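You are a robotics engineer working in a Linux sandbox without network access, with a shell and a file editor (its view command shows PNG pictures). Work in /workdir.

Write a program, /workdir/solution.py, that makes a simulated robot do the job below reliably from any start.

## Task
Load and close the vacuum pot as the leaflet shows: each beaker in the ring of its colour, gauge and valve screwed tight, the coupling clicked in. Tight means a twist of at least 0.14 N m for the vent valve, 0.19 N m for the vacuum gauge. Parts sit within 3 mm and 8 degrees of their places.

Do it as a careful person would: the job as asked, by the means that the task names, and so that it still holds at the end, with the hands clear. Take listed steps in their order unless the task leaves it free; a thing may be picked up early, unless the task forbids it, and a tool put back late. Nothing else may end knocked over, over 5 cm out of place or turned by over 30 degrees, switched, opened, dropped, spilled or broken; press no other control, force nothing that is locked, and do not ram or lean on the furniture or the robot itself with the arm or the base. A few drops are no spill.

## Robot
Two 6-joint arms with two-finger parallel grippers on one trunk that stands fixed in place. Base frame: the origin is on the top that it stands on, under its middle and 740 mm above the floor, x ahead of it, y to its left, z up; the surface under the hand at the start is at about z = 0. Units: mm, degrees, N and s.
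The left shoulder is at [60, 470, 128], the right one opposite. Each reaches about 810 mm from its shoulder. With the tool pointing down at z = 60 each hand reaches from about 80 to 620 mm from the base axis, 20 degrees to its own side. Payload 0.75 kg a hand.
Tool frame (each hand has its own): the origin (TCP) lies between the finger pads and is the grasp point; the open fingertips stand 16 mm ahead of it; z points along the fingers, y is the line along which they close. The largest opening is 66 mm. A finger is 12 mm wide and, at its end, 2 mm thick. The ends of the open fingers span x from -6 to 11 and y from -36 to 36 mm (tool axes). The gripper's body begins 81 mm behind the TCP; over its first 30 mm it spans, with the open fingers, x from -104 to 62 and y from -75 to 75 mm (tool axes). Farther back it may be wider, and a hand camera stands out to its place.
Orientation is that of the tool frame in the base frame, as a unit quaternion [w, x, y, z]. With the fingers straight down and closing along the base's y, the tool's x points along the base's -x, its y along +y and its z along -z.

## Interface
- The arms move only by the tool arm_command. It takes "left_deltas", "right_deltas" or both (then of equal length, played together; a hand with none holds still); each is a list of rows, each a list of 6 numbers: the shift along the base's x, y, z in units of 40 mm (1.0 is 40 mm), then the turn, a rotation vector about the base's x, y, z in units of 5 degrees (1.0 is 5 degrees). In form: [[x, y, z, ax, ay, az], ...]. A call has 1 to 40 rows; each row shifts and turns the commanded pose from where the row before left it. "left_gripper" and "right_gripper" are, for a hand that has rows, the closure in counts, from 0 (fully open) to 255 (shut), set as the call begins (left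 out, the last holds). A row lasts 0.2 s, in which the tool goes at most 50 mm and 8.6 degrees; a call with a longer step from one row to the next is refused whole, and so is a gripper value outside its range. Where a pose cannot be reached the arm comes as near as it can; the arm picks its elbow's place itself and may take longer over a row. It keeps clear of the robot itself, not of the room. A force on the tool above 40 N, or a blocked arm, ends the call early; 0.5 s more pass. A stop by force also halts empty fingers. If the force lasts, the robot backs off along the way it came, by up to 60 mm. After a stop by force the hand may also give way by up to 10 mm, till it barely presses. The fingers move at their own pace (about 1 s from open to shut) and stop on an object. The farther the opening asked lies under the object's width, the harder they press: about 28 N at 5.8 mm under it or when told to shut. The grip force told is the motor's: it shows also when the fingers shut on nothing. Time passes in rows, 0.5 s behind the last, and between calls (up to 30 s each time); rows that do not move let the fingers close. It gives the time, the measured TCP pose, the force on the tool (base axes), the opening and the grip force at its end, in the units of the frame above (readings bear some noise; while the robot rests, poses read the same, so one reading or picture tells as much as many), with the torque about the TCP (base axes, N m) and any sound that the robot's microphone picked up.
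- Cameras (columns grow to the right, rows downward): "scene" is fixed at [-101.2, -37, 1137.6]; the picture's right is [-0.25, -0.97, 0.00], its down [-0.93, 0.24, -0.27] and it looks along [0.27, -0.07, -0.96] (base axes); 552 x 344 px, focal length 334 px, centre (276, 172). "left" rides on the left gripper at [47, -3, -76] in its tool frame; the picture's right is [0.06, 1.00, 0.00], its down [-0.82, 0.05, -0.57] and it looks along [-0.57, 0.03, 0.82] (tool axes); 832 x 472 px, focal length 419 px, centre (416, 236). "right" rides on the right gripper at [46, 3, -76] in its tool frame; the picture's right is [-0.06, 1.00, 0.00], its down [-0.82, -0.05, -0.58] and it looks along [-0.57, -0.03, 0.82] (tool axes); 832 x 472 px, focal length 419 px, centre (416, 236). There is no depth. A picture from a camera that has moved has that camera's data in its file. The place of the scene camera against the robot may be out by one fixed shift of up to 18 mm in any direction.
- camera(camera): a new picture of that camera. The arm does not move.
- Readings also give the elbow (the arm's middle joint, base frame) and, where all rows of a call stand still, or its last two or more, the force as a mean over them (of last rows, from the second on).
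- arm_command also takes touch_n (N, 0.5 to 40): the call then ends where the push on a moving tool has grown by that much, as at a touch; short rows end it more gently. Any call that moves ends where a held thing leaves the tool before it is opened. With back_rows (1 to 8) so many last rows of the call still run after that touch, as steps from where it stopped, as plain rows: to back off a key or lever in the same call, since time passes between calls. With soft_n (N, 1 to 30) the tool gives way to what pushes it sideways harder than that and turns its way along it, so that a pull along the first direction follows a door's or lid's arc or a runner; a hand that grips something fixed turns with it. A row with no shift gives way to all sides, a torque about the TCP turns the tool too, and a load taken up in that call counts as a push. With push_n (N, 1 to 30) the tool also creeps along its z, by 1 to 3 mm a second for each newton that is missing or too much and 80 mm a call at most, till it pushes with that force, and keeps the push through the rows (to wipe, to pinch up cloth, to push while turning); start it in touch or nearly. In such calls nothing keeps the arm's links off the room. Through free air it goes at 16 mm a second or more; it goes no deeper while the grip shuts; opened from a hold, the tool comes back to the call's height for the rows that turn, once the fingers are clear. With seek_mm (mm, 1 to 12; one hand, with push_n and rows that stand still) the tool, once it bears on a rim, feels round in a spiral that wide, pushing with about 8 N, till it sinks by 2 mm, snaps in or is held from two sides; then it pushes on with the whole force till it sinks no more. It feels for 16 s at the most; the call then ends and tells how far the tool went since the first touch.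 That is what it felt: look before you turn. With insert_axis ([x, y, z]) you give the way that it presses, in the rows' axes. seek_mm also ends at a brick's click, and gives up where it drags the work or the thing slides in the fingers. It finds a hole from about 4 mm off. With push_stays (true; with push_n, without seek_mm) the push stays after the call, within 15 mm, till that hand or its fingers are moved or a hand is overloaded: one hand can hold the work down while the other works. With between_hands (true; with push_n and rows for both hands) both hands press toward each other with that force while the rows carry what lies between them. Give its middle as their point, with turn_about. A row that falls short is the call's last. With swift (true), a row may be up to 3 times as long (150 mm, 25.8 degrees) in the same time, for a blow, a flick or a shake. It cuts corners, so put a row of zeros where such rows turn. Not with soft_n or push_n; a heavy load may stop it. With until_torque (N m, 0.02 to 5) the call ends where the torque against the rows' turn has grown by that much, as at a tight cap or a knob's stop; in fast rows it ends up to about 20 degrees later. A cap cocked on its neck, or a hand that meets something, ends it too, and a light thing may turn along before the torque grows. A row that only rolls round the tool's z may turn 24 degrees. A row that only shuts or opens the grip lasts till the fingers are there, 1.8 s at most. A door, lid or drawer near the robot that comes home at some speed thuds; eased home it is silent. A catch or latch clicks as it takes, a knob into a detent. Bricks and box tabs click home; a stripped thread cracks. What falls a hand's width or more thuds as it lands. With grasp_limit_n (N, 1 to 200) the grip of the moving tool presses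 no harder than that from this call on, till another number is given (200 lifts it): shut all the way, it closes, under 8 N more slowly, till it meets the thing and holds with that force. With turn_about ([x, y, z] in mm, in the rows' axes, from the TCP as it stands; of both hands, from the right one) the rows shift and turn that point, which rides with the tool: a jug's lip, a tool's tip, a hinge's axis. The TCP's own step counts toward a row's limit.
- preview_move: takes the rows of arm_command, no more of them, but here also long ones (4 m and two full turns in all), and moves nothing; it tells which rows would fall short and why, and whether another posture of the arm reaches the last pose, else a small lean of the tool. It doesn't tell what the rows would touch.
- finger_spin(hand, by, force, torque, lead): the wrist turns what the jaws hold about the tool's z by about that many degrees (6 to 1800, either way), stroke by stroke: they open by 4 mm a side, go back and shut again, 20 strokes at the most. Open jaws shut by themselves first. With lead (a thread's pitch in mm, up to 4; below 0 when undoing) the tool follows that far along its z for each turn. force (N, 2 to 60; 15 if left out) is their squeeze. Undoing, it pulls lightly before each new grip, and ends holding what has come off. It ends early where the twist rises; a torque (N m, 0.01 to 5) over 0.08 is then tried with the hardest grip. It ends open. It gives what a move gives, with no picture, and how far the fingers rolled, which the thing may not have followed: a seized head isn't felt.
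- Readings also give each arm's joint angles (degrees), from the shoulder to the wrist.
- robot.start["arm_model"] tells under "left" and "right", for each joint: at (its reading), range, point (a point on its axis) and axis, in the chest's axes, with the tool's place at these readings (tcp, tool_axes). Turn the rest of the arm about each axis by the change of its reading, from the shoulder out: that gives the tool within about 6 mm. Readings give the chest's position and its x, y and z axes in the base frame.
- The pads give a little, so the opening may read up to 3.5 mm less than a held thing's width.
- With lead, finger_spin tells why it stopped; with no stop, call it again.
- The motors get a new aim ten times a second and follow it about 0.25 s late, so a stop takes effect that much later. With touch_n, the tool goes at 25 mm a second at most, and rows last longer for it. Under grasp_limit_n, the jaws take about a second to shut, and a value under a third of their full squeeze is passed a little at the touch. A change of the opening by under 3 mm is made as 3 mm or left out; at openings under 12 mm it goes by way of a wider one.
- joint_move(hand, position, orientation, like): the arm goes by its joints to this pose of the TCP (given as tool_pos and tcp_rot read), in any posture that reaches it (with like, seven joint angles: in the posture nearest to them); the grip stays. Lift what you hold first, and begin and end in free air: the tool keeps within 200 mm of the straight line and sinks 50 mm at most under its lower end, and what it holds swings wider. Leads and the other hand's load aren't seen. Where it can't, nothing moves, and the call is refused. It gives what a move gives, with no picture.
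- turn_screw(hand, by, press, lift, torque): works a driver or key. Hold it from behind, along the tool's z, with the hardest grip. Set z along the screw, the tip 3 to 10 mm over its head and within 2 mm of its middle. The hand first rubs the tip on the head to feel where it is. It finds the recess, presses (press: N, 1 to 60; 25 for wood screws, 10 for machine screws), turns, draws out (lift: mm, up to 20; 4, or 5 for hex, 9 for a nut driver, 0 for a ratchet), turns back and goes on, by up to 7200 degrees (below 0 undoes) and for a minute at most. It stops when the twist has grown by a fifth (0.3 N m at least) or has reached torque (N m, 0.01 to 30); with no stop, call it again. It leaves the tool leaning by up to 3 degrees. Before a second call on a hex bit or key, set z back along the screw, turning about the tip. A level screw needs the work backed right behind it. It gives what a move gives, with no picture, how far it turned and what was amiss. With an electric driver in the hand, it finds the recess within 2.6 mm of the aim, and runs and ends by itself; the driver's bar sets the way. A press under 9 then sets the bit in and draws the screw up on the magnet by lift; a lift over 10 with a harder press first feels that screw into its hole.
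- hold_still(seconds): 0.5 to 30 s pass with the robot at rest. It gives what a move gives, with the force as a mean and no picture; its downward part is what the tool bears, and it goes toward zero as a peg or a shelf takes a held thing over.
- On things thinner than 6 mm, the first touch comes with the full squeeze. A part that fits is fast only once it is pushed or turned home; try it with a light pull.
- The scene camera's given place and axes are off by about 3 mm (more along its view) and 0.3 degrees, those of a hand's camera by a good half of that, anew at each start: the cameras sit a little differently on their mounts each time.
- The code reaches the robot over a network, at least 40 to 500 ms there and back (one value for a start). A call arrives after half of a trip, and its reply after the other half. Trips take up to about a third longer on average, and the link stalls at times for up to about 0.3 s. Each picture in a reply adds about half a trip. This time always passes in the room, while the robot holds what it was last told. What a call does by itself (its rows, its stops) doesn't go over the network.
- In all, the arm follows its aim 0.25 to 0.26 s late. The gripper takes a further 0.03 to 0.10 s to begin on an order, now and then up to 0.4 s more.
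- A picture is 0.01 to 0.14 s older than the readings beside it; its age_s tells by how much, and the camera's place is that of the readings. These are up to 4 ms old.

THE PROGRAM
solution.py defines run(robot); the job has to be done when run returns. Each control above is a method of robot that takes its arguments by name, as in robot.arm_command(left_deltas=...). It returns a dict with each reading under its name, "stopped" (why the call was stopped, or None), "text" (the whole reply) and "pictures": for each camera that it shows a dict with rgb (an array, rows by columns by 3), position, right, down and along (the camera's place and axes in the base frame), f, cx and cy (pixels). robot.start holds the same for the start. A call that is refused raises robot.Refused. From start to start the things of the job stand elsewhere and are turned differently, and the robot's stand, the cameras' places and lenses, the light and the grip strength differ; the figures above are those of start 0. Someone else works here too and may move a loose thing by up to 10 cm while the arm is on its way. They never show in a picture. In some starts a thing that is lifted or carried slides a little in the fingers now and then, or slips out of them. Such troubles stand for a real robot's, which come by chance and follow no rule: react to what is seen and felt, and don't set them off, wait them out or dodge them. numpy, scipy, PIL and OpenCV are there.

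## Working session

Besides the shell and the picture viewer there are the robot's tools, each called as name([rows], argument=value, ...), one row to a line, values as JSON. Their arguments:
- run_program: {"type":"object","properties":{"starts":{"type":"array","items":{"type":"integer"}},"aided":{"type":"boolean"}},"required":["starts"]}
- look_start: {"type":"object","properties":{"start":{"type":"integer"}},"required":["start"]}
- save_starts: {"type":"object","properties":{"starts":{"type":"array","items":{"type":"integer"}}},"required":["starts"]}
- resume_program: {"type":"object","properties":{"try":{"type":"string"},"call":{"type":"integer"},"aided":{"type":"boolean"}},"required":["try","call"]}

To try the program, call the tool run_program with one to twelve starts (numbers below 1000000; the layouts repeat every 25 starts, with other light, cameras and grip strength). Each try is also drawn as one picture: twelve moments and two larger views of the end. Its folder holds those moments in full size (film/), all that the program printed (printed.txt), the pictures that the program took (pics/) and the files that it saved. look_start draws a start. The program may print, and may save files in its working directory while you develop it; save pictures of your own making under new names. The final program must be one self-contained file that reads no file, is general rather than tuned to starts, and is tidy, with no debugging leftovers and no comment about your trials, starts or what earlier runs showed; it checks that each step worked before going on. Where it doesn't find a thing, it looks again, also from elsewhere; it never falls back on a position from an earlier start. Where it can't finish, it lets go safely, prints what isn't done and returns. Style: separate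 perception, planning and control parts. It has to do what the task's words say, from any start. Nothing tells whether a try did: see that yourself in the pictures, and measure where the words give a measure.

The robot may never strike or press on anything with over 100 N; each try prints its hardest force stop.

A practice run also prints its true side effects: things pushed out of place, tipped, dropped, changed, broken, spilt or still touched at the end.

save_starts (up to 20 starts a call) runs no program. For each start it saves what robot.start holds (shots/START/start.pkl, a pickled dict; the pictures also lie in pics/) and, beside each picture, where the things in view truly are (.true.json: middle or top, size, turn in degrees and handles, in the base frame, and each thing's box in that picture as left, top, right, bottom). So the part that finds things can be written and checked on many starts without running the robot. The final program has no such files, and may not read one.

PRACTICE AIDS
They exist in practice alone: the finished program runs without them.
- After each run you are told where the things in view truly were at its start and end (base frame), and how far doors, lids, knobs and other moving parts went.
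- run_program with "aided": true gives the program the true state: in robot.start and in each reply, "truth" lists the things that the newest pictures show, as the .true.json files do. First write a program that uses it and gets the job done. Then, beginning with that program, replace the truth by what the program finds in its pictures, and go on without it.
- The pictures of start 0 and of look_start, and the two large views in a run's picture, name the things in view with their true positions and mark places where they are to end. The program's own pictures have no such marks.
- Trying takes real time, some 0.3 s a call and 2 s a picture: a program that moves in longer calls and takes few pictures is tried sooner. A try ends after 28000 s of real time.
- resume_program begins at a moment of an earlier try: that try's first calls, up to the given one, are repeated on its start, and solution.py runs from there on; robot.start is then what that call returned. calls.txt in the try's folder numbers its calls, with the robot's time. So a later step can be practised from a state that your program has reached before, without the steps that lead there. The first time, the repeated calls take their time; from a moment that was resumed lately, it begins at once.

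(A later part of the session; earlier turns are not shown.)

```bash
cd /workdir; cat src/30_control.py
```

```text
# --------------------------------------------------------------------------------------
# Control
# --------------------------------------------------------------------------------------

FULL_OPENING = 66.0
FIRM = 200.0
SHOULDER = np.eye(6)[1]
ROW_UNITS = np.array([40, 40, 40, 5, 5, 5])
ROW_GRAIN = np.array([0.1, 0.1, 0.1, 0.01, 0.01, 0.01])


def read_joints(reply, side):
    """The six joint angles, refined by the more finely told TCP pose."""
    told = np.delete(np.array(reply[side + "_joint angles"], float), 2)
    w, x, y, z = reply[side + "_tcp_rot"]
    tool = pose(reply[side + "_tool_pos"], Rotation.from_quat([x, y, z, w]).as_matrix())
    nominal = forward(side, told)[0]
    weights = 1 / np.array([0.1, 0.1, 0.1, 0.06, 0.06, 0.06])
    slopes = weights[:, None] * jacobian(side, told, nominal[:3, 3])
    misfit = weights * pose_error(nominal, tool)
    return told + np.linalg.solve(slopes.T @ slopes + np.eye(6) / 0.04 ** 2, slopes.T @ misfit)


class Arm:
    """One arm, steered in true coordinates.

    Each joint sags under gravity and sticks within a dead band round its aim. The arm's
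    aim is therefore set ahead of the wanted angles by the expected lag.
    """

    GIVE = np.array([0.0, 0.185, 0.1, 1.2, 1.2, 0.0])
    LOADED = np.array([0.0, 1.0, 1.0, 0.0, 0.0, 0.0])
    JUMP = np.array([0.08, 0.15, 0.12, 0.12, 0.13, 0.12])

    def __init__(self, robot, side):
        self.robot = robot
        self.side = side
        self.calibration = Calibration(side)
        self.load, self.picked_at = 0.0, None
        self.clicked = False
        self.bias = np.zeros(6)
        self.margin = 1.0
        self._read(robot.start)
        self.calibration.read_mount(self.joints, camera_pose(robot.start["pictures"][side]))
        self.take_aim()

    @property
    def tool(self):
        return self.calibration.tool(self.joints)

    @property
    def rolled(self):
        """How far the wrist is rolled clockwise, as seen from above."""
        return self.joints[5] * MIRROR[self.side]

    def _order(self, control, **arguments):
        try:
            reply = control(**arguments)
        except self.robot.Refused as refusal:
            raise Setback(f"the {self.side} arm refused a move: {refusal}") from refusal
        self._read(reply)
        return reply

    def _read(self, reply):
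        self.joints = read_joints(reply, self.side)
        self.twist = float(reply[self.side + "_ft_torque"][2])
        self.opening = float(reply[self.side + "_gripper_width"])
        self.clicked |= "snap" in reply["text"]

    def take_aim(self):
        """Give the arm a known aim at the place where it stands, edging outwards if that is too near its own foot."""
        for _ in range(4):
            self.aim, self.drive = self.joints + self._lag(self.joints)[0], np.zeros(6)
            tool = forward(self.side, self.aim)[0]
            self.command = pose(tool[:3, 3].round(1), tool[:3, :3])
            x, y, z, w = Rotation.from_matrix(tool[:3, :3]).as_quat()
            with contextlib.suppress(Setback):
                self._order(self.robot.joint_move, hand=self.side, position=self.command[:3, 3].tolist(),
                            orientation=[w, x, y, z], like=np.insert(self.aim, 2, 0).tolist())
                return
            step = np.r_[3 * direction(azimuth(self.side, tool[:3, 3])), 0, 0, 0]
            self._order(self.robot.arm_command, **{self.side + "_deltas": [(step / ROW_UNITS).tolist()]})

    def _lag(self, joints, push=0.0):
        """Middle and half width of each joint's dead band, while the tool presses down with `push`."""
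        tool, points, axes = forward(self.side, joints)
        masses = ((1, 0.79, 0.25 * points[1] + 0.75 * points[2]), (2, 0.74, 0.37 * points[2] + 0.63 * points[3]),
                  (5, 0.8, apply(tool, [15, 0, -115])), (5, self.load - push / 9.81, tool[:3, 3]))
        torques = sum((np.arange(6) <= link) * (np.cross(centre - points, [0, 0, -9.81e-3 * mass]) * axes).sum(axis=1)
                      for link, mass, centre in masses)
        return self.bias - self.GIVE * torques, np.array([0.16, 0.55 + 0.055 * abs(torques[1]), 0.42, 0.18, 0.22, 0.18])

    def _rows(self, aims, row_turn):
        """Rows that lead the commanded pose through the joint aims, without their rounding adding up."""
        for aim in aims:
            goal = forward(self.side, aim)[0]
            step = pose_error(self.command, goal)
            count = int(max(np.linalg.norm(step[:3]) / 48, np.linalg.norm(step[3:]) / row_turn)) + 1
            for left in range(count, 0, -1):
                step = np.round(pose_error(self.command, goal) / left / ROW_GRAIN) * ROW_GRAIN
                self.command = pose(self.command[:3, 3] + step[:3], turn(step[3:]) @ self.command[:3, :3])
                yield (step / ROW_UNITS).tolist()

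    def _play(self, aims, opening=None, row_turn=8.3, **options):
        """Play the joint aims; whatever cuts them short leaves the arm's own aim unknown."""
        rows = list(self._rows(aims, row_turn))
        if opening is not None:
            options[self.side + "_gripper"] = int(round(255 * (1 - np.clip(opening / FULL_OPENING, 0, 1))))
        try:
            for first in range(0, len(rows), 40):
                options[self.side + "_deltas"] = rows[first:first + 40]
                reply = self._order(self.robot.arm_command, **options)
                if reply["stopped"]:
                    kind = Collision if "force" in reply["stopped"] else Setback
                    raise kind(f"the {self.side} arm was {reply['stopped']}")
                if "out of reach" in reply["text"]:
                    self.margin = min(self.margin + 1.5, 6.0)
                    raise Setback(f"the {self.side} arm fell short")
        except Setback:
            self.take_aim()
            raise
        self.aim = np.array(aims[-1])

    def _follow(self, path, free=True):
        """Lead the joints along a path, allowing for sag and dead bands.

        The dead bands of shoulder and elbow are wide and roughly known, so their short steps start from
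        the lag that they have. A move in `free` air tells where the dead bands truly lie.
        """
        start, start_lag, start_drive = self.joints, self.aim - self.joints, self.drive
        start_middle = self._lag(start)[0]
        reached, drive, travel, aims = start.copy(), start_drive * self.LOADED, np.zeros(6), []
        for joints in path:
            moving = np.abs(joints - reached) > 0.03
            drive[moving] = np.sign(joints - reached)[moving]
            travel[moving] += np.abs(joints - reached)[moving]
            reached[moving] = joints[moving]
            middle, half = self._lag(joints)
            near = start_lag + middle - start_middle + 0.7 * half * (drive - start_drive)
            share = self.LOADED * np.exp(-(travel / 0.6) ** 2)
            aims.append(reached + share * near + (1 - share) * (middle + drive * half))
        self._play(aims + aims[-1:])
        moved = self.joints - start
        if np.abs(self.joints - reached).max() > 6:
            raise Setback(f"the {self.side} arm did not get where it was sent")
        self.drive = drive * np.where((np.abs(moved) < 0.04) & (travel > 0.04), 0.7, 1.0)
        if free:
            expected = middle + half * np.where(travel > 0.6, drive, np.sign(moved))
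            self.bias += 0.12 * (np.abs(moved) > 0.12) * np.clip(self.aim - self.joints - expected, -0.6, 0.6)

    def snap(self):
        """A picture from the arm at rest, whose camera pose is also the best reading of the joints."""
        if self.drive.any():
            self.relax()
        shot = self.robot.camera(camera=self.side)["pictures"][self.side]
        self.calibration.read_mount(self.joints, camera_pose(shot))
        self.joints = self.calibration.joints_behind(camera_pose(shot))
        return Picture(shot, self.calibration, self.opening)

    def reaches(self, goal):
        return within_range(self.calibration.joints(goal))

    def is_free(self, goal):
        """Whether the arm, opened as it is, can get to a pose and a margin beyond without meeting the robot itself."""
        if not self.reaches(goal):
            return False
        joints = self.calibration.joints(shifted(goal, -self.margin * direction(azimuth(self.side, goal[:3, 3]))))
        middle, half = self._lag(joints)
        aim = joints + middle + half * np.sign(joints - self.joints)
        step = pose_error(self.command, forward(self.side, aim)[0])
        reply = self.robot.preview_move(**{self.side + "_deltas": [(step / ROW_UNITS).tolist()]})
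        return "fall short" not in reply["text"]

    def move(self, goal, speed=35.0, free=True):
        """Go to a pose in a straight line, easing in and out; `speed` is in mm a row."""
        if not self.reaches(goal):
            raise Setback(f"the {self.side} arm cannot reach {np.round(goal[:3, 3])}")
        start, swing = self.tool[:3, 3], self.calibration.joints(goal) - self.joints
        rows = int(1.5 * max(np.linalg.norm(goal[:3, 3] - start), np.abs(swing).max() * 4.5) / speed) + 1
        phase = np.arange(1, rows + 1) / rows
        path = [self.calibration.joints(pose(start + (goal[:3, 3] - start) * part,
                                             self.calibration.tool(self.joints + swing * part)[:3, :3]))
                for part in phase ** 2 * (3 - 2 * phase)]
        self._follow(path, free)

    def nudge(self, goal, slack, point=(0, 0, 0), free=True):
        """A small move made with as few joints as will do, since each joint that moves adds its own jump.

        `slack` is what may be off: sideways and in height (mm), in tilt and in heading (degrees).
        """
        weights = 1 / np.array(slack, float)[[0, 0, 1, 2, 2, 3]]
        error = weights * pose_error(self.tool, goal, point)
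        place = apply(forward(self.side, self.joints)[0], point)
        slopes = weights[:, None] * jacobian(self.side, self.joints, place)
        scatter = (self.JUMP * np.linalg.norm(slopes, axis=0)) ** 2
        options = []
        for used in itertools.product(*[(0.0, 1.0)] * 5, [float(abs(error[5]) > 0.5)]):
            step = np.linalg.lstsq(slopes * used, error, rcond=None)[0]
            if np.abs(step).max() > 0.03:
                options.append((np.sum((error - slopes @ step) ** 2) + scatter @ used, step))
        if options:
            self._follow([self.joints + min(options, key=lambda option: option[0])[1]], free)

    def lifted(self, tool, height):
        """The pose raised to a height, and drawn in towards the shoulder as far as the arm's reach demands."""
        via = at_height(tool, max(height, tool[2, 3]))
        inward = -2 * direction(azimuth(self.side, via[:3, 3]))
        return next(filter(self.reaches, (shifted(via, inward * steps) for steps in range(25))), via)

    def raised(self, tool, height):
        return self.lifted(tool, tool[2, 3] + height)

    def is_near(self, goal):
        turned = wrap(heading_of(goal) - heading_of(self.tool))
        return np.linalg.norm((goal - self.tool)[:2, 3]) < 15 and abs(turned) < 20

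    def travel(self, goal, height, speed=35.0):
        """Rise to `height`, cross over and come down to a pose."""
        if not self.is_near(goal):
            for end in (self.tool, goal):
                if end[2, 3] < height - 5:
                    self.move(self.lifted(end, height), speed)
        self.move(goal, speed)

    def is_at(self, goal, slack, point=(0, 0, 0)):
        error = pose_error(self.tool, goal, point)
        sizes = np.hypot(*error[:2]), abs(error[2]), np.hypot(*error[3:5]), abs(error[5])
        return bool(np.all(np.less(sizes, slack)))

    def settle(self, goal, slack, point=(0, 0, 0), tries=10):
        for _ in range(tries):
            if self.is_at(goal, slack, point):
                return
            self.nudge(goal, slack, point)

    def relax(self, rows=1, **options):
        """Put the aim in the middle of the dead bands, where the arm neither pushes nor creeps."""
        self._play([self.joints + self._lag(self.joints)[0]] * rows, **options)
        self.drive = np.zeros(6)

    def grip(self, opening, limit=FIRM):
        self.relax(1 if opening else 3, opening=opening, grasp_limit_n=limit)

    def above(self, goal, height):
        """The pose from which sinking by `height` leads to the goal."""
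        joints = self.calibration.joints(goal)
        return self.calibration.tool(joints + SHOULDER * height / jacobian(self.side, joints, goal[:3, 3])[2, 1])

    def sink(self, depth):
        """Feel downwards by the shoulder alone, until the tool is `depth` lower or bears on something."""
        middle, half = self._lag(self.joints)
        aim, top = self.joints + middle + 0.8 * half * SHOULDER, self.tool[2, 3]
        step = -1.3 / jacobian(self.side, self.joints, self.tool[:3, 3])[2, 1]
        while top - self.tool[2, 3] < depth and (aim - self.joints - middle)[1] < 1.85 * half[1]:
            aim = aim + step * SHOULDER
            self._play([aim])
        self.drive = SHOULDER.copy()

    def back_off(self, height):
        """Rise by the shoulder alone, which keeps the tool from scraping sideways."""
        self.relax()
        goal = self.tool[2, 3] + height
        for _ in range(3):
            if self.tool[2, 3] < goal - 1.5:
                self._follow([self.calibration.joints(self.above(self.tool, goal - self.tool[2, 3]))], free=False)

    def press(self, force):
        """Press straight down from where the tool stands."""
        way = np.linalg.solve(jacobian(self.side, self.joints, self.tool[:3, 3]), [0, 0, -1, 0, 0, 0])
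        middle, half = self._lag(self.joints, force)
        self.drive = np.clip(way / 0.03, -1, 1) * [0, 1, 1, 0, 0, 0]
        self._play([self.joints + middle + self.drive * half] * 2)

    def roll(self, angle, sink=0.0):
        """Roll the wrist clockwise, as seen from above, while the aim sinks by `sink`."""
        rows = int(abs(angle) / 22) + 1
        lowered = solve_joints(self.side, shifted(forward(self.side, self.aim)[0], [0, 0, -sink]))
        change = np.r_[(lowered - self.aim)[:5], angle * MIRROR[self.side]]
        self.drive[5] = np.sign(change[5])
        self._play([self.aim + change * (row + 1) / rows for row in range(rows)], row_turn=23.5)
```

```bash
cd /workdir; cat src/40_plan.py
```

```text
# --------------------------------------------------------------------------------------
# Planning: views, grasps and seats
# --------------------------------------------------------------------------------------

TRAVEL_HEIGHT = 195.0

# Views that cover the right arm's half of the table: target, heading, pitch, distance. The left arm's are mirrored.
SURVEY = [((150, -280, 10), -90, 0, 300), ((170, -280, 10), -40, 15, 280), ((150, -260, 10), 0, -10, 330),
          ((150, -240, 10), 60, -20, 330), ((190, -20, 40), 70, -10, 290), ((190, -20, 40), 120, -5, 260),
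          ((120, -240, 10), 135, 0, 300), ((120, -260, 10), 190, -10, 320)]


def view_pose(arm, target, heading, pitch, distance):
    """The tool pose at which the camera looks at a target from a distance."""
    tool = tool_pose([0, 0, 0], heading, pitch)
    camera = tool @ arm.calibration.camera_in_tool()
    return shifted(tool, target - apply(camera, [0, 0, distance]))


def survey_poses(arm, turned=0.0):
    sign = MIRROR[arm.side]
    views = (view_pose(arm, np.multiply(target, [1, sign, 1]), sign * (heading + turned), pitch, distance)
             for target, heading, pitch, distance in SURVEY)
    return list(filter(arm.reaches, views))


def poses_showing(arm, position, count):
    """Those survey poses, in their order, that have a position nearest to the middle of the picture."""
    def off_centre(tool):
        seen = apply(inverse(tool @ arm.calibration.camera_in_tool()), position)
        return np.arctan2(np.hypot(seen[0] / 1.5, seen[1]), seen[2])

    poses = survey_poses(arm)
    return [poses[index] for index in sorted(np.argsort([off_centre(tool) for tool in poses])[:count])]


def half_middle(side):
    return np.array([150, -250 * MIRROR[side], 0.0])


def rest_pose(side):
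    return tool_pose([230, -330 * MIRROR[side], 250], 30 * MIRROR[side])


def watch_pose(side, place):
    """From where a free hand looks on, clear of the other hand at work over a place."""
    return tool_pose([place[0] - 15, place[1] - 220 * MIRROR[side], 145], 86 * MIRROR[side], 30)


def finger_room(tool, opening, neighbours):
    """How near the open fingers come to other things."""
    fingers = apply(tool, [[0, sign * (opening / 2 + 6), 0] for sign in (1, -1)])[:, :2]
    return min((np.linalg.norm(fingers - other.position[:2], axis=1).min() - other.shape.radius
                for other in neighbours), default=np.inf)


def hand_room(tool, opening, things):
    """How near the gripper's body and the flanks of its wedge-shaped fingers come to other things."""
    body = grid([-104, -60, -20, 20, 62], [-75, -37, 0, 37, 75], -81)
    flanks = [[2.5 + across * (7 + 0.3 * back), sign * (opening / 2 + 3 + 0.4 * back), 16 - back]
              for across, sign, back in grid([-1, 0, 1], [-1, 1], range(32, 81, 12))]
    points = apply(tool, np.vstack([body, flanks]))
    return min(np.maximum(np.linalg.norm((points - thing.position)[:, :2], axis=1) - thing.shape.radius,
                          points[:, 2] - thing.position[2] - thing.shape.height).min() for thing in things)


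def is_clear(points, things):
    """Whether none of the points lies in or under a thing."""
    overhead = np.array([0, 0, 1e4])
    return not any(thing.shape.hides(apply(inverse(thing.pose), points), overhead).any() for thing in things)


class SeatSearch:
    """Where to try a part next: `aim` is an offset (x, y, turn) from where the cameras show its seat.

    `play` is how far off the part still enters; an axis that is given none is not searched.
    """

    def __init__(self, play):
        self.scale = np.array([1 / size if size else 0 for size in play])
        self.spots = grid(*(size * steps_within(3.3, 0.28) if size else 0 for size in play))
        self.chances = np.exp(-1.5 * np.linalg.norm(self.spots * self.scale, axis=1))
        self.aim = np.zeros(3)
        self.swerves = [np.zeros(3)]

    def _near(self, offset):
        return np.linalg.norm((self.spots - offset) * self.scale, axis=1) < 1

    def missed(self, landing):
        """Go on to the likeliest spot that is left, less what the arm tends to swerve on its way down."""
        self.swerves.append((landing - self.aim) * (self.scale > 0))
        self.chances[self._near(landing)] *= 0.2
        best = max(self.spots, key=lambda spot: self.chances[self._near(spot)].sum())
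        self.aim = best - np.mean(self.swerves, axis=0)


class Part:
    """A thing, how it is gripped and where the leaflet wants it: at `seat` in the frame of the thing `base`.

    The TCP grips `grip_height` over the part's foot and `grip_radius` from its axis, where it is `width` wide;
    if the part has toppled, `toppled_grip` nearer to its top than its frame is.
    On its way down the part is lined up at `clearance` over the seat; at `depth` over it the foot passes a narrow
    mouth, and from there it goes `free_depth` deep without force. The part is `engaged` once it stays there by
    itself, `fastened` once it is tight or has clicked, and `placed` once it has been seen to sit right.
    """

    grip_height = width = opening = weight = 0.0
    release_opening, grip_radius, toppled_grip = None, 0.0, 0.0
    grip_force = FIRM
    clearance = depth = foot_radius = 0.0
    free_depth, least_insertion, greatest_swing = 5.0, 2.2, 12.0
    play = (1.0, 1.0, 0.0)
    watched = False
    slack = last_slack = (0.7, 2.0, 0.7, 8.0)
    unsteady = in_grip(0.8, 0.8, 1.5, 2.0)
    sagging = in_grip(1.2, 0.2, 1.5, 0.5)

    def __init__(self, thing, base, seat):
        self.thing, self.base, self.seat = thing, base, pose(seat)
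        self.arm = self.heading = self.released_at = None
        self.search = SeatSearch(self.play)
        self.engaged = self.fastened = self.placed = False
        self.setbacks = 0

    def target(self, lift=0.0):
        return shifted(self.base.pose @ self.seat, [0, 0, lift])

    def deviation(self):
        """Its shift against its seat, its tilt and, if that matters, its turn."""
        offset = inverse(self.target()) @ self.thing.pose
        return offset[:3, 3], tilt_of(offset), yaw_of(offset) * self.thing.shape.keyed

    def landing(self):
        """Where it has come down, in the terms of its seat search."""
        shift, _, yaw = self.deviation()
        return np.r_[shift[:2], yaw]

    def insertion(self):
        """How far the middle of its foot is past the mouth."""
        return self.depth - self.deviation()[0][2]

    def has_entered(self):
        """Whether its foot is past the mouth all round."""
        return self.insertion() - self.foot_radius * np.radians(self.deviation()[1]) > self.least_insertion

    def is_seated(self, tolerance):
        shift, tilt, yaw = self.deviation()
        return self.has_entered() and np.linalg.norm(shift) < tolerance and np.hypot(tilt, yaw) < 6.5

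    def hangs_askew(self):
        """Whether it has swung farther in the fingers than the hand can make up for."""
        return tilt_of(self.thing.place) > self.greatest_swing

    def grip_point(self):
        return apply(self.thing.pose, [0, 0, self.grip_height])

    def gripped(self):
        """Its place against the tool, once the closing pads have drawn it to their middle."""
        place = inverse(self.arm.tool) @ self.thing.pose
        across = apply(place, [0, 0, self.grip_height])[1]
        return shifted(place, [0, 0.7 * (np.copysign(self.grip_radius, across) - across), 0])

    def grasps(self, neighbours):
        """Tool poses for gripping the part, the best first."""
        side = self.arm.side
        tools = [tool_pose(self.grip_point(), azimuth(side, self.thing.position) + turned * MIRROR[side])
                 for turned in (0, -20, 20, -40, 40, -60, 60, -80, 80)]
        return sorted(tools, key=lambda tool: -min(finger_room(tool, self.opening, neighbours), 15))

    def seat_azimuth(self):
        return azimuth(self.arm.side, self.target()[:3, 3])

    def headings(self):
        """Headings for the hand that puts a round part down, the best first."""
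        return [self.seat_azimuth()]

    def holding_pose(self, lift, drop=0.0):
        """The tool pose from which sinking by `drop` brings the held part to `lift` over its seat."""
        x, y, yaw = self.search.aim
        place = self.target(lift) @ pose([x, y, 0], about_z(yaw))
        if not self.thing.shape.keyed:
            place = place @ pose([0, 0, 0], about_z(self.heading - heading_of(place @ inverse(self.thing.place))))
        return self.arm.above(place @ inverse(self.thing.place), drop)


class Carrier(Part):
    """Its mouth is the top of the pot's rib."""

    grip_height, width, opening, weight = 46.0, 15.0, 40.0, 0.1
    clearance, depth, foot_radius = 80.0, 37.3, 75.0
    play = (0.0, 0.0, 1.1)
    watched = True
    slack = last_slack = (0.6, 2.0, 0.8, 0.5)

    def landing(self):
        """Only the notch is narrow, and a shift moves that as a turn does."""
        _, shift, yaw = super().landing()
        return np.array([0, 0, yaw + np.degrees(shift / self.foot_radius)])

    def grasps(self, neighbours):
        """The post is gripped so that the hand looks away from its shoulder once the notch is at the rib."""
        heading = self.seat_azimuth() + yaw_of(self.thing.pose) - yaw_of(self.target())
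        return [tool_pose(self.grip_point(), heading + turned * MIRROR[self.arm.side])
                for turned in (20, 0, 45, -45, 90, -90)]


class Beaker(Part):
    grip_height, width, opening, release_opening, grip_force, weight = 48.0, 36.5, 54.0, 48.0, 15.0, 0.05
    toppled_grip = 10.0
    clearance, depth, foot_radius = 72.0, 12.0, 16.6
    slack, last_slack = (0.8, 2.0, 1.0, 8.0), (0.5, 3.0, 1.5, 8.0)

    def grasps(self, neighbours):
        if np.linalg.norm(self.deviation()[0]) < 30:
            return [tool_pose(self.grip_point(), heading) for heading in self.headings()]
        return super().grasps(neighbours)

    def headings(self):
        """The fingers close across the line to the carrier's post, where they have most room."""
        outward = bearing(self.target()[:3, 3] - self.base.position)
        return sorted((outward, outward + 180), key=lambda heading: abs(wrap(heading - self.seat_azimuth())))


class Ring(Part):
    grip_height, grip_radius, width, opening, release_opening, weight = 21.0, 86.7, 8.8, 30.0, 20.0, 0.06
    clearance, depth, foot_radius, least_insertion = 30.0, 5.0, 82.0, 1.3
    play = (1.5, 1.5, 0.0)
    watched = True
    unsteady = in_grip(1.0, 0.8, 3.0, 4.0)

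    def grasps(self, neighbours):
        """By its wall, on the side away from the robot."""
        quarter = 90 * MIRROR[self.arm.side]
        return [tool_pose(self.grip_point() + self.grip_radius * direction(heading - quarter), heading)
                for heading in self.headings()]

    def headings(self):
        return [heading * MIRROR[self.arm.side] for heading in (90, 60, 30, 0)]


class Lid(Part):
    grip_height, width, opening, weight = 44.0, 21.9, 44.0, 0.4
    clearance, depth, foot_radius, least_insertion = 30.0, 6.0, 76.0, 1.8
    play = (2.0, 2.0, 0.0)
    watched = True
    slack = last_slack = (0.7, 2.0, 0.7, 1.0)

    def grasps(self, neighbours):
        return [tool_pose(self.grip_point(), yaw_of(self.thing.pose) + 90 * MIRROR[self.arm.side])]


class Fitting(Part):
    """It goes into a port of the lid."""

    free_depth, greatest_swing = 4.0, 45.0
    play = (0.9, 0.9, 0.0)
    slack, last_slack = (0.8, 2.0, 1.2, 8.0), (0.45, 3.0, 2.2, 12.0)
    unsteady = in_grip(0.4, 0.5, 1.2, 0.1)
    sagging = in_grip(0.2, 0.1, 0.5, 0.1)

    def __init__(self, thing, lid, port):
        super().__init__(thing, lid, [0, port, LID.height - self.depth])


class Threaded(Fitting):
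    """It is screwed in by TURN degrees, in strokes that make use of the wrist's range."""

    PITCH, TURN, STROKE = 1.5, 1440.0, 320.0
    depth = 10.0
    running_force = tight = 0.0

    def __init__(self, thing, lid, port):
        super().__init__(thing, lid, port)
        self.turned, self.twists = 0.0, []

    def has_slid(self):
        """Whether it sits too far off in the fingers to be turned by them."""
        if self.thing.holder is None:
            return False
        return np.linalg.norm(self.grip_point() - self.arm.tool[:3, 3]) > 4 or tilt_of(self.thing.place) > 4

    def tightness(self):
        """The last twists felt, beyond the friction of the first ones, as a multiple of what counts as tight."""
        if len(self.twists) < 2:
            return 0.0
        friction = np.median(self.twists[:5]) if len(self.twists) > 4 else 0.15
        return (np.mean(self.twists[-2:]) - min(friction, 0.15)) / self.tight

    def stroke_start(self):
        """The heading from which the wrist can turn a whole stroke."""
        return self.seat_azimuth() + self.STROKE / 2

    def regrip_pose(self):
        """Round the fitting as it stands, at the height that its turns so far have brought it to."""
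        point = self.target(self.grip_height + self.PITCH * max(self.TURN - self.turned, 0) / 360)[:3, 3]
        return tool_pose([*self.grip_point()[:2], point[2]], self.stroke_start())

    def headings(self):
        """Looking across the lid's bar, the camera sees the ports on both sides of the fingers."""
        return [yaw_of(self.base.pose) + 180, self.stroke_start()]


class Gauge(Threaded):
    grip_height, width, opening, release_opening, weight = 37.0, 44.7, 66.0, 57.0, 0.08
    running_force, tight = 6.0, 0.19


class Valve(Threaded):
    grip_height, width, opening, release_opening, weight = 38.0, 24.5, 44.0, 36.0, 0.04
    running_force, tight = 11.0, 0.14


class Coupling(Fitting):
    """It is carried by its sleeve, and pushed home by fingers that close on its barb and bear on the sleeve."""

    BARB_HEIGHT, BARB_WIDTH = 53.0, 8.5
    grip_height, width, opening, release_opening, weight = 32.5, 16.5, 32.0, 25.0, 0.03
    depth = 14.0

    def regrip_pose(self):
        return tool_pose([*self.target()[:2, 3], self.thing.position[2] + self.BARB_HEIGHT], self.seat_azimuth())

    def grasps(self, neighbours):
        """Close to the shoulder the hand has to lean outwards and grip with the near edge of its pads."""
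        outward = azimuth(self.arm.side, self.thing.position)
        return [tool_pose(self.grip_point() + offset * direction(outward), outward - 7 * MIRROR[self.arm.side], -15)
                for offset in np.arange(3, 12, 1.0)]

    def headings(self):
        return [self.seat_azimuth() + turned * MIRROR[self.arm.side] for turned in (10, -10)]


class Fallen(Part):
    """A part that has toppled. Gripped with the hand leaning one way and put down with it leaning the other, it
    comes a quarter turn nearer to upright. Where there is no room for that, it is first just moved."""

    TAKING_PITCH, STEEPEST_PITCH = -30.0, 66.0
    SPOTS = sorted(grid(range(-60, 91, 30), range(-60, 61, 30), BOARD_TOP),
                   key=lambda spot: np.hypot(spot[0] - 60, spot[1] + 30))
    slack = (2.0, 1.0, 1.0, 8.0)
    unsteady = in_grip(0.8, 0.5, 2.0, 1.0)
    sagging = Fitting.sagging

    def __init__(self, part, obstacles):
        super().__init__(part.thing, part.base, [0, 0, 0])
        self.arm, self.obstacles = part.arm, obstacles
        self.width, self.weight = part.width, part.weight
        self.grip_force, self.toppled_grip = part.grip_force, part.toppled_grip
        self.opening = min(part.width + 13, FULL_OPENING)

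    def grasp_at(self, heading, pitch, along):
        """The pads take it `along` its axis from its frame, as deeply as the ground and other things let their tips.

        None if they cannot get hold of it so.
        """
        point = apply(self.thing.pose, along * self.thing.shape.tipping[:3, 2])
        ground = self.thing.position[2] - self.thing.shape.rest()
        sweep = np.linspace(self.width / 2, self.opening / 2 + 5, 4)
        for depth in np.arange(0, 14.5, 0.5):
            tool = tool_pose(point, heading, pitch) @ pose([-2.5, 0, -depth])
            tips = apply(tool, grid([-3.5, 2.5, 8.5], np.r_[sweep, -sweep], 16)) - [0, 0, 2.5]
            if tips[:, 2].min() > ground and is_clear(tips, self.obstacles):
                return tool if self.has_room(tool) and self.arm.reaches(shifted(tool, [0, 0, 100])) else None
        return None

    def has_room(self, tool):
        return hand_room(tool, self.opening, self.obstacles) > 5 and self.arm.reaches(tool)

    def grasps(self, neighbours):
        if self.thing.shape.keyed:
            headings = [yaw_of(self.thing.pose), yaw_of(self.thing.pose) + 180]
        else:
            headings = azimuth(self.arm.side, self.thing.position) + np.array([0, 40, -40, 80, -80, 120, -120, 160])
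        turning = [(heading, self.TAKING_PITCH, self.toppled_grip)
                   for heading in (headings[:1] if self.thing.shape.keyed else headings)]
        moving = [(heading, pitch, along) for along in (self.toppled_grip, -self.toppled_grip)
                  for pitch in (0, -15, 15, 30, -30) for heading in headings]
        return [tool for tool in (self.grasp_at(*way) for way in turning + moving) if tool is not None]

    def gripped(self):
        """One that stands on its head has no front, so it is given the hand's."""
        if self.thing.shape.keyed:
            return super().gripped()
        return super().gripped() @ pose([0, 0, 0], about_z(heading_of(self.arm.tool) - yaw_of(self.thing.pose)))

    def setting(self):
        """How far it can be turned as it is held, and the tool pose that sets it down so on a free spot."""
        shape, sign = self.thing.shape, MIRROR[self.arm.side]
        footprint = np.vstack([circle(radius, 2)[0] for radius in np.linspace(5, shape.radius + 10, 6)])
        spots = (half_middle(self.arm.side) + spot * [1, sign, 1] for spot in self.SPOTS)
        spots = [spot for spot in spots if is_clear(spot + footprint, self.obstacles)]
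        for turned, spot, heading in itertools.product((min(shape.tilt, 90), 0), spots, (180, 150, 120, 90)):
            place = pose(spot + [0, 0, shape.rest(turned)], about_z(heading * sign) @ about_y(-turned))
            tool = place @ inverse(self.thing.place)
            if -tool[2, 2] > np.cos(np.radians(self.STEEPEST_PITCH)) and self.has_room(tool):
                return turned, tool
        raise Setback(f"the {self.thing.name} cannot be set down")
```

```bash
cd /workdir; sed -n 1,290p src/50_job.py
```

```text
# --------------------------------------------------------------------------------------
# The job
# --------------------------------------------------------------------------------------

class Job:
    """The leaflet's steps, each one checked by eye and done again if need be."""

    SETBACKS, ATTEMPTS = 10, 30
    ENTRY_TRIES = 8
    STANDING_DRIFTS = (variances(0.3, 0, 0, 0.2), variances(3, 0, 0, 0.8))
    HELD_DRIFTS = (in_grip(0.15, 0.05, 0.2, 0.2), in_grip(1.5, 0.3, 2, 1), in_grip(5, 0.5, 6, 4))

    def __init__(self, robot):
        self.arms = {side: Arm(robot, side) for side in SIDES}
        self.pot = Thing("pot", POT, 0.0)
        self.carrier = Thing("carrier", CARRIER, BOARD_TOP)
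        self.lid = Thing("lid", LID, BOARD_TOP)
        self.ring = Thing("sealing ring", RING, BOARD_TOP)
        self.beakers = [Thing(f"{colour} beaker", RED_BEAKER if colour == "red" else PLAIN_BEAKER, BOARD_TOP)
                        for colour, _ in SEATS]
        self.parts = [Carrier(self.carrier, self.pot, [0, 0, 8.3]),
                      *(Beaker(beaker, self.carrier, [*seat, 4.0]) for beaker, (_, seat) in zip(self.beakers, SEATS)),
                      Ring(self.ring, self.pot, [0, 0, 69.0]),
                      Lid(self.lid, self.pot, [0, 0, 68.0]),
                      Gauge(Thing("vacuum gauge", GAUGE, BOARD_TOP + 7), self.lid, 0.0),
                      Valve(Thing("vent valve", VALVE, BOARD_TOP + 7), self.lid, PORT_SPACING),
                      Coupling(Thing("hose coupling", COUPLING, BOARD_TOP + 3), self.lid, -PORT_SPACING)]
        self.scene = Scene([arm.calibration for arm in self.arms.values()],
                           [self.pot] + [part.thing for part in self.parts])

    # Looking

    def tour(self, arm, poses):
        """Pictures from each of the poses."""
        pictures = []
        for tool in poses:
            arm.travel(tool, TRAVEL_HEIGHT - 40, 45)
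            pictures.append(arm.snap())
        return pictures

    def rest(self, arm):
        if not arm.is_at(rest_pose(arm.side), (20, 20, 10, 10)):
            arm.travel(rest_pose(arm.side), TRAVEL_HEIGHT, 45)

    def other(self, arm):
        return self.arms["left" if arm.side == "right" else "right"]

    def nearer_arm(self, thing):
        return self.arms["left" if thing.position[1] > 0 else "right"]

    def survey(self):
        """Calibrate each arm on a large thing and find all things; looks round again while something is missing."""
        pictures = {side: [] for side in SIDES}
        anchors = {"left": self.carrier, "right": self.ring}
        calibrated = set()
        for turned in (0, 15, -15):
            for side, arm in self.arms.items():
                pictures[side] = self.tour(arm, survey_poses(arm, turned))
                self.rest(arm)
                if side not in calibrated:
                    anchors[side].place = pose(half_middle(side) + [0, 0, BOARD_TOP])
                    if self.scene.calibrate(anchors[side], pictures[side]):
                        calibrated.add(side)
                        self.scene.put(anchors[side], anchors[side].place, STANDING)
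                        self.scene.discover(anchors[side], pictures[side][-4:], 5)
            if len(calibrated) == len(SIDES):
                self.discover_all(pictures)
                if self.take_stock(pictures["left"] + pictures["right"]):
                    return
        raise Setback("not found: " + ", ".join(thing.name for thing in self.scene.things if not thing.known))

    def discover_all(self, pictures):
        """Search each half of the table, first for the things with most to show."""
        for thing in sorted(self.scene.things, key=lambda thing: thing.shape is PLAIN_BEAKER):
            for side in SIDES if thing is self.lid else SIDES[::-1]:
                if not thing.known:
                    middle = half_middle(side) * [1, thing is not self.pot, 0] + [0, 0, thing.foot_z]
                    self.scene.put(thing, pose(middle), STANDING)
                    thing.known = self.scene.discover(thing, pictures[side], SEARCH_REACH)

    def take_stock(self, pictures):
        """Refine all places together and settle what looks alike; returns whether everything is known."""
        self.scene.reconcile(pictures, 3)
        for thing in self.scene.things:
            if thing.known and thing.shape.keyed:
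                self.scene.orient(thing, pictures)
        self.scene.reconcile(pictures, 1)
        return all(thing.known for thing in self.scene.things) and self.tell_white_from_grey(pictures)

    def tell_white_from_grey(self, pictures):
        white, grey = (beaker for beaker in self.beakers if beaker.shape is PLAIN_BEAKER)
        tones = np.array([[self.scene.tone(beaker, RESIN, picture, BRIGHTNESS) for beaker in (white, grey)]
                          for picture in pictures])
        gaps = np.diff(tones[np.isfinite(tones).all(axis=1)])
        if len(gaps) and np.median(gaps) > 0:
            places = white.place, grey.place
            self.scene.put(white, places[1], STANDING)
            self.scene.put(grey, places[0], STANDING)
        return len(gaps) > 0

    def find_again(self, thing):
        """Look round for a thing that has left its place, then farther afield. The pot is known by what covers it."""
        landmarks = [thing]
        if thing is self.pot and self.ring in self.seated:
            landmarks = [self.ring, *(other for other in self.seated if other.base is self.lid),
                         self.lid if self.lid in self.seated else thing]
        before, near = upright(thing.pose, thing.position[2]), self.nearer_arm(thing)
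        if any(other.holder is near for other in self.scene.things):
            near = self.other(near)
        for arm, turned in ((near, 0), (near, 15), (self.other(near), 15)):
            if any(other.holder is arm for other in self.scene.things):
                break
            self.rest(self.other(arm))
            arm.grip(FULL_OPENING)
            pictures = self.tour(arm, survey_poses(arm, turned))
            afield = turned and thing is not self.pot
            around = at_height(pose(half_middle(arm.side)), before[2, 3]) if afield else before
            if (self.scene.recognise(thing, landmarks, pictures, around, SEARCH_REACH + 50 if turned else 130)
                    and self.scene.track(landmarks, landmarks[0].best_views(pictures), self.STANDING_DRIFTS)):
                return
        thing.place, thing.known = before, False
        raise Setback(f"the {thing.name} is nowhere to be seen")

    def look(self, arms, *things):
        """Bring the places of the things up to date and return those that showed.

        It is a setback if a thing does not show, unless it is seated on something that does.
        """
        pictures, shown = [arm.snap() for arm in arms], []
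        for thing in things:
            members = thing.stack if thing in self.seated else [thing]
            found = self.scene.track(members, pictures, self.HELD_DRIFTS if thing.holder else self.STANDING_DRIFTS)
            if not found:
                members[-1].known = thing.holder is not None
                raise Setback(f"the {thing.name} is not where it was")
            shown += found
        return shown

    @property
    def seated(self):
        return [self.pot] + [part.thing for part in self.parts if part.engaged and not part.thing.holder]

    # Picking up and letting go

    def is_beside_pot(self, thing):
        return bool(np.hypot(*(thing.position - self.pot.position)[:2]) > POT.radius)

    def grasp_for(self, part):
        """The best grasp that the arm can take, as a pose against the part's position."""
        neighbours = [thing for thing in self.scene.things
                      if thing.known and thing is not part.thing and thing.shape.small]
        neighbours += [self.pot] * self.is_beside_pot(part.thing)
        for tool in part.grasps(neighbours):
            if part.arm.is_free(tool):
                return shifted(tool, -part.thing.position)
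        raise Setback(f"the {part.thing.name} is out of reach")

    def pick(self, part):
        """Come down on a part, looking all the way, grip it and lift it."""
        arm, thing = part.arm, part.thing

        def over(height):
            return arm.raised(shifted(grasp, thing.position), height)

        arm.take_aim()
        arm.grip(FULL_OPENING)
        if not part.grasps([]):
            raise Setback(f"there is no room to grip the {thing.name}")
        grasp = shifted(part.grasps([])[0], 15 * direction(azimuth(arm.side, thing.position)) - thing.position)
        arm.travel(over(100), TRAVEL_HEIGHT)
        self.look([arm], thing)
        arm.grip(part.opening)
        grasp = self.grasp_for(part)
        arm.move(over(45))
        self.look([arm], thing)
        arm.settle(over(45), (1.5, 4, 1, 2))
        arm.move(shifted(grasp, thing.position), 15)
        self.look([arm], thing)
        arm.settle(shifted(grasp, thing.position), (0.7, 1.0, 0.8, 2), tries=6)
        self.take(part, part.grip_force)
        arm.load, arm.clicked = part.weight, False
        if self.is_beside_pot(thing):
            arm.picked_at = arm.tool
        part.search = SeatSearch(part.play)
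        self.scene.loosen(thing, part.sagging)
        arm.move(arm.raised(arm.tool, 30), 8)

    def take(self, part, force, width=None):
        """Close the fingers on a part."""
        arm, width = part.arm, width or part.width
        for _ in range(3):
            arm.grip(0, force)
            if arm.opening < width + 1.5:
                break
        if abs(arm.opening - width) > 3.5:
            opening = arm.opening
            arm.grip(part.opening)
            raise Setback(f"the fingers stopped at {opening} mm, which is not the {part.thing.name}")
        self.scene.put(part.thing, part.gripped(), part.unsteady, arm)

    def let_go(self, part, spread):
        """Open the fingers; the part may settle by `spread`, and what it rests on may have been jostled."""
        arm, to_base = part.arm, inverse(part.base.pose)
        arm.load, part.released_at = 0.0, to_base @ arm.tool
        self.scene.put(part.thing, to_base @ part.thing.pose, spread, base=part.base)
        self.scene.loosen(part.base, variances(0.5, 0, 0, 0.4))
        arm.grip(part.release_opening or part.opening)

    def stand_up(self, toppled):
        """Turn a toppled part towards upright and put it down on a free spot."""
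        thing = toppled.thing
        arm = toppled.arm = thing.holder or self.nearer_arm(thing)
        part = Fallen(toppled, [other for other in self.scene.things if other.known and other is not thing])
        self.rest(self.other(arm))
        if thing.holder is None:
            self.pick(part)
        goal = part.setting()[1]
        arm.travel(tool_pose([*goal[:2, 3], 100], heading_of(goal)), 100, 25)
        self.look([arm], thing)
        turned, goal = part.setting()
        arm.move(arm.raised(goal, 40), 25)
        arm.move(arm.above(goal, 5), 12)
        arm.settle(arm.above(goal, 5), part.slack, thing.place[:3, 3])
        arm.sink(arm.tool[2, 3] - goal[2, 3] + 0.3)
        self.let_go(part, STANDING)
        place, tilt = thing.pose, thing.shape.tilt - turned
        if tilt < 20:
            thing.shape, place = thing.postures[0], place @ thing.shape.tipping
        self.scene.put(thing, upright(place, place[2, 3]), variances(2.5, 1.5, 2.5 if thing.toppled else 0.05, 3))
        thing.known = tilt < 20 or not turned
        arm.move(arm.raised(arm.tool, 70), 15)

    # Bringing a part to its seat

    def carrying_height(self, part):
        """The TCP's height at which the held part clears what stands in and on the pot."""
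        top = max(thing.position[2] + thing.shape.height for thing in self.seated)
        droop = part.thing.shape.radius * np.sin(np.radians(tilt_of(part.thing.pose)))
        return top + 22 + droop + (part.arm.tool[2, 3] - part.thing.position[2])

    def choose_heading(self, part):
        for part.heading in part.headings():
            if part.arm.reaches(part.holding_pose(part.depth + 5)):
                return
        raise Setback(f"the place for the {part.thing.name} is out of reach")

    def line_up(self, part, arms, lift, drop=0.0):
        """Hold the part, as the cameras see it, so that sinking by `drop` brings it to `lift` over its seat."""
        arm, thing = part.arm, part.thing
        if not arm.is_near(part.holding_pose(lift, drop)):
            height = self.carrying_height(part)
            arm.travel(arm.lifted(part.holding_pose(lift, drop), height), height, 25)
            self.look(arms, thing, part.base)
        if not arm.is_at(part.holding_pose(lift, drop), (3, 3, 2, 8), thing.place[:3, 3]):
            arm.move(part.holding_pose(lift, drop), 12)
        for _ in range(6):
            self.look(arms, thing, part.base)
            if part.hangs_askew():
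                raise Setback(f"the {thing.name} hangs askew in the fingers")
            if arm.is_at(part.holding_pose(lift, drop), np.multiply(part.slack, 1.4), thing.place[:3, 3]):
                return
            arm.settle(part.holding_pose(lift, drop), part.slack, thing.place[:3, 3], tries=16)

    def enter(self, part, arms):
        """Bring a part's foot past the mouth of its seat, feeling round the place that the cameras show."""
        arm = part.arm
        self.choose_heading(part)
        if part.clearance:
            self.line_up(part, arms, part.clearance)
        for _ in range(self.ENTRY_TRIES):
            self.line_up(part, arms, part.depth, 7.0)
            arm.sink(-4.0 - part.insertion())
            arm.settle(part.holding_pose(part.depth, -part.insertion()), part.last_slack, part.thing.place[:3, 3])
            arm.sink(part.free_depth - part.insertion())
            landing = part.landing()
            if self.goes_in(part, arms):
                return
            part.search.missed(landing)
            arm.back_off(7.0 + part.insertion())
        raise Setback(f"the {part.thing.name} does not enter its place")

    def goes_in(self, part, arms):
        """Whether a part that has been let down on its mouth has entered; a fitting that rubs gets a light push."""
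        if part.insertion() < 1.0:
            return False
        for _ in range(3):
            if isinstance(part, Fitting) and part.insertion() < part.free_depth - 1.0:
                part.arm.press(5.0)
```

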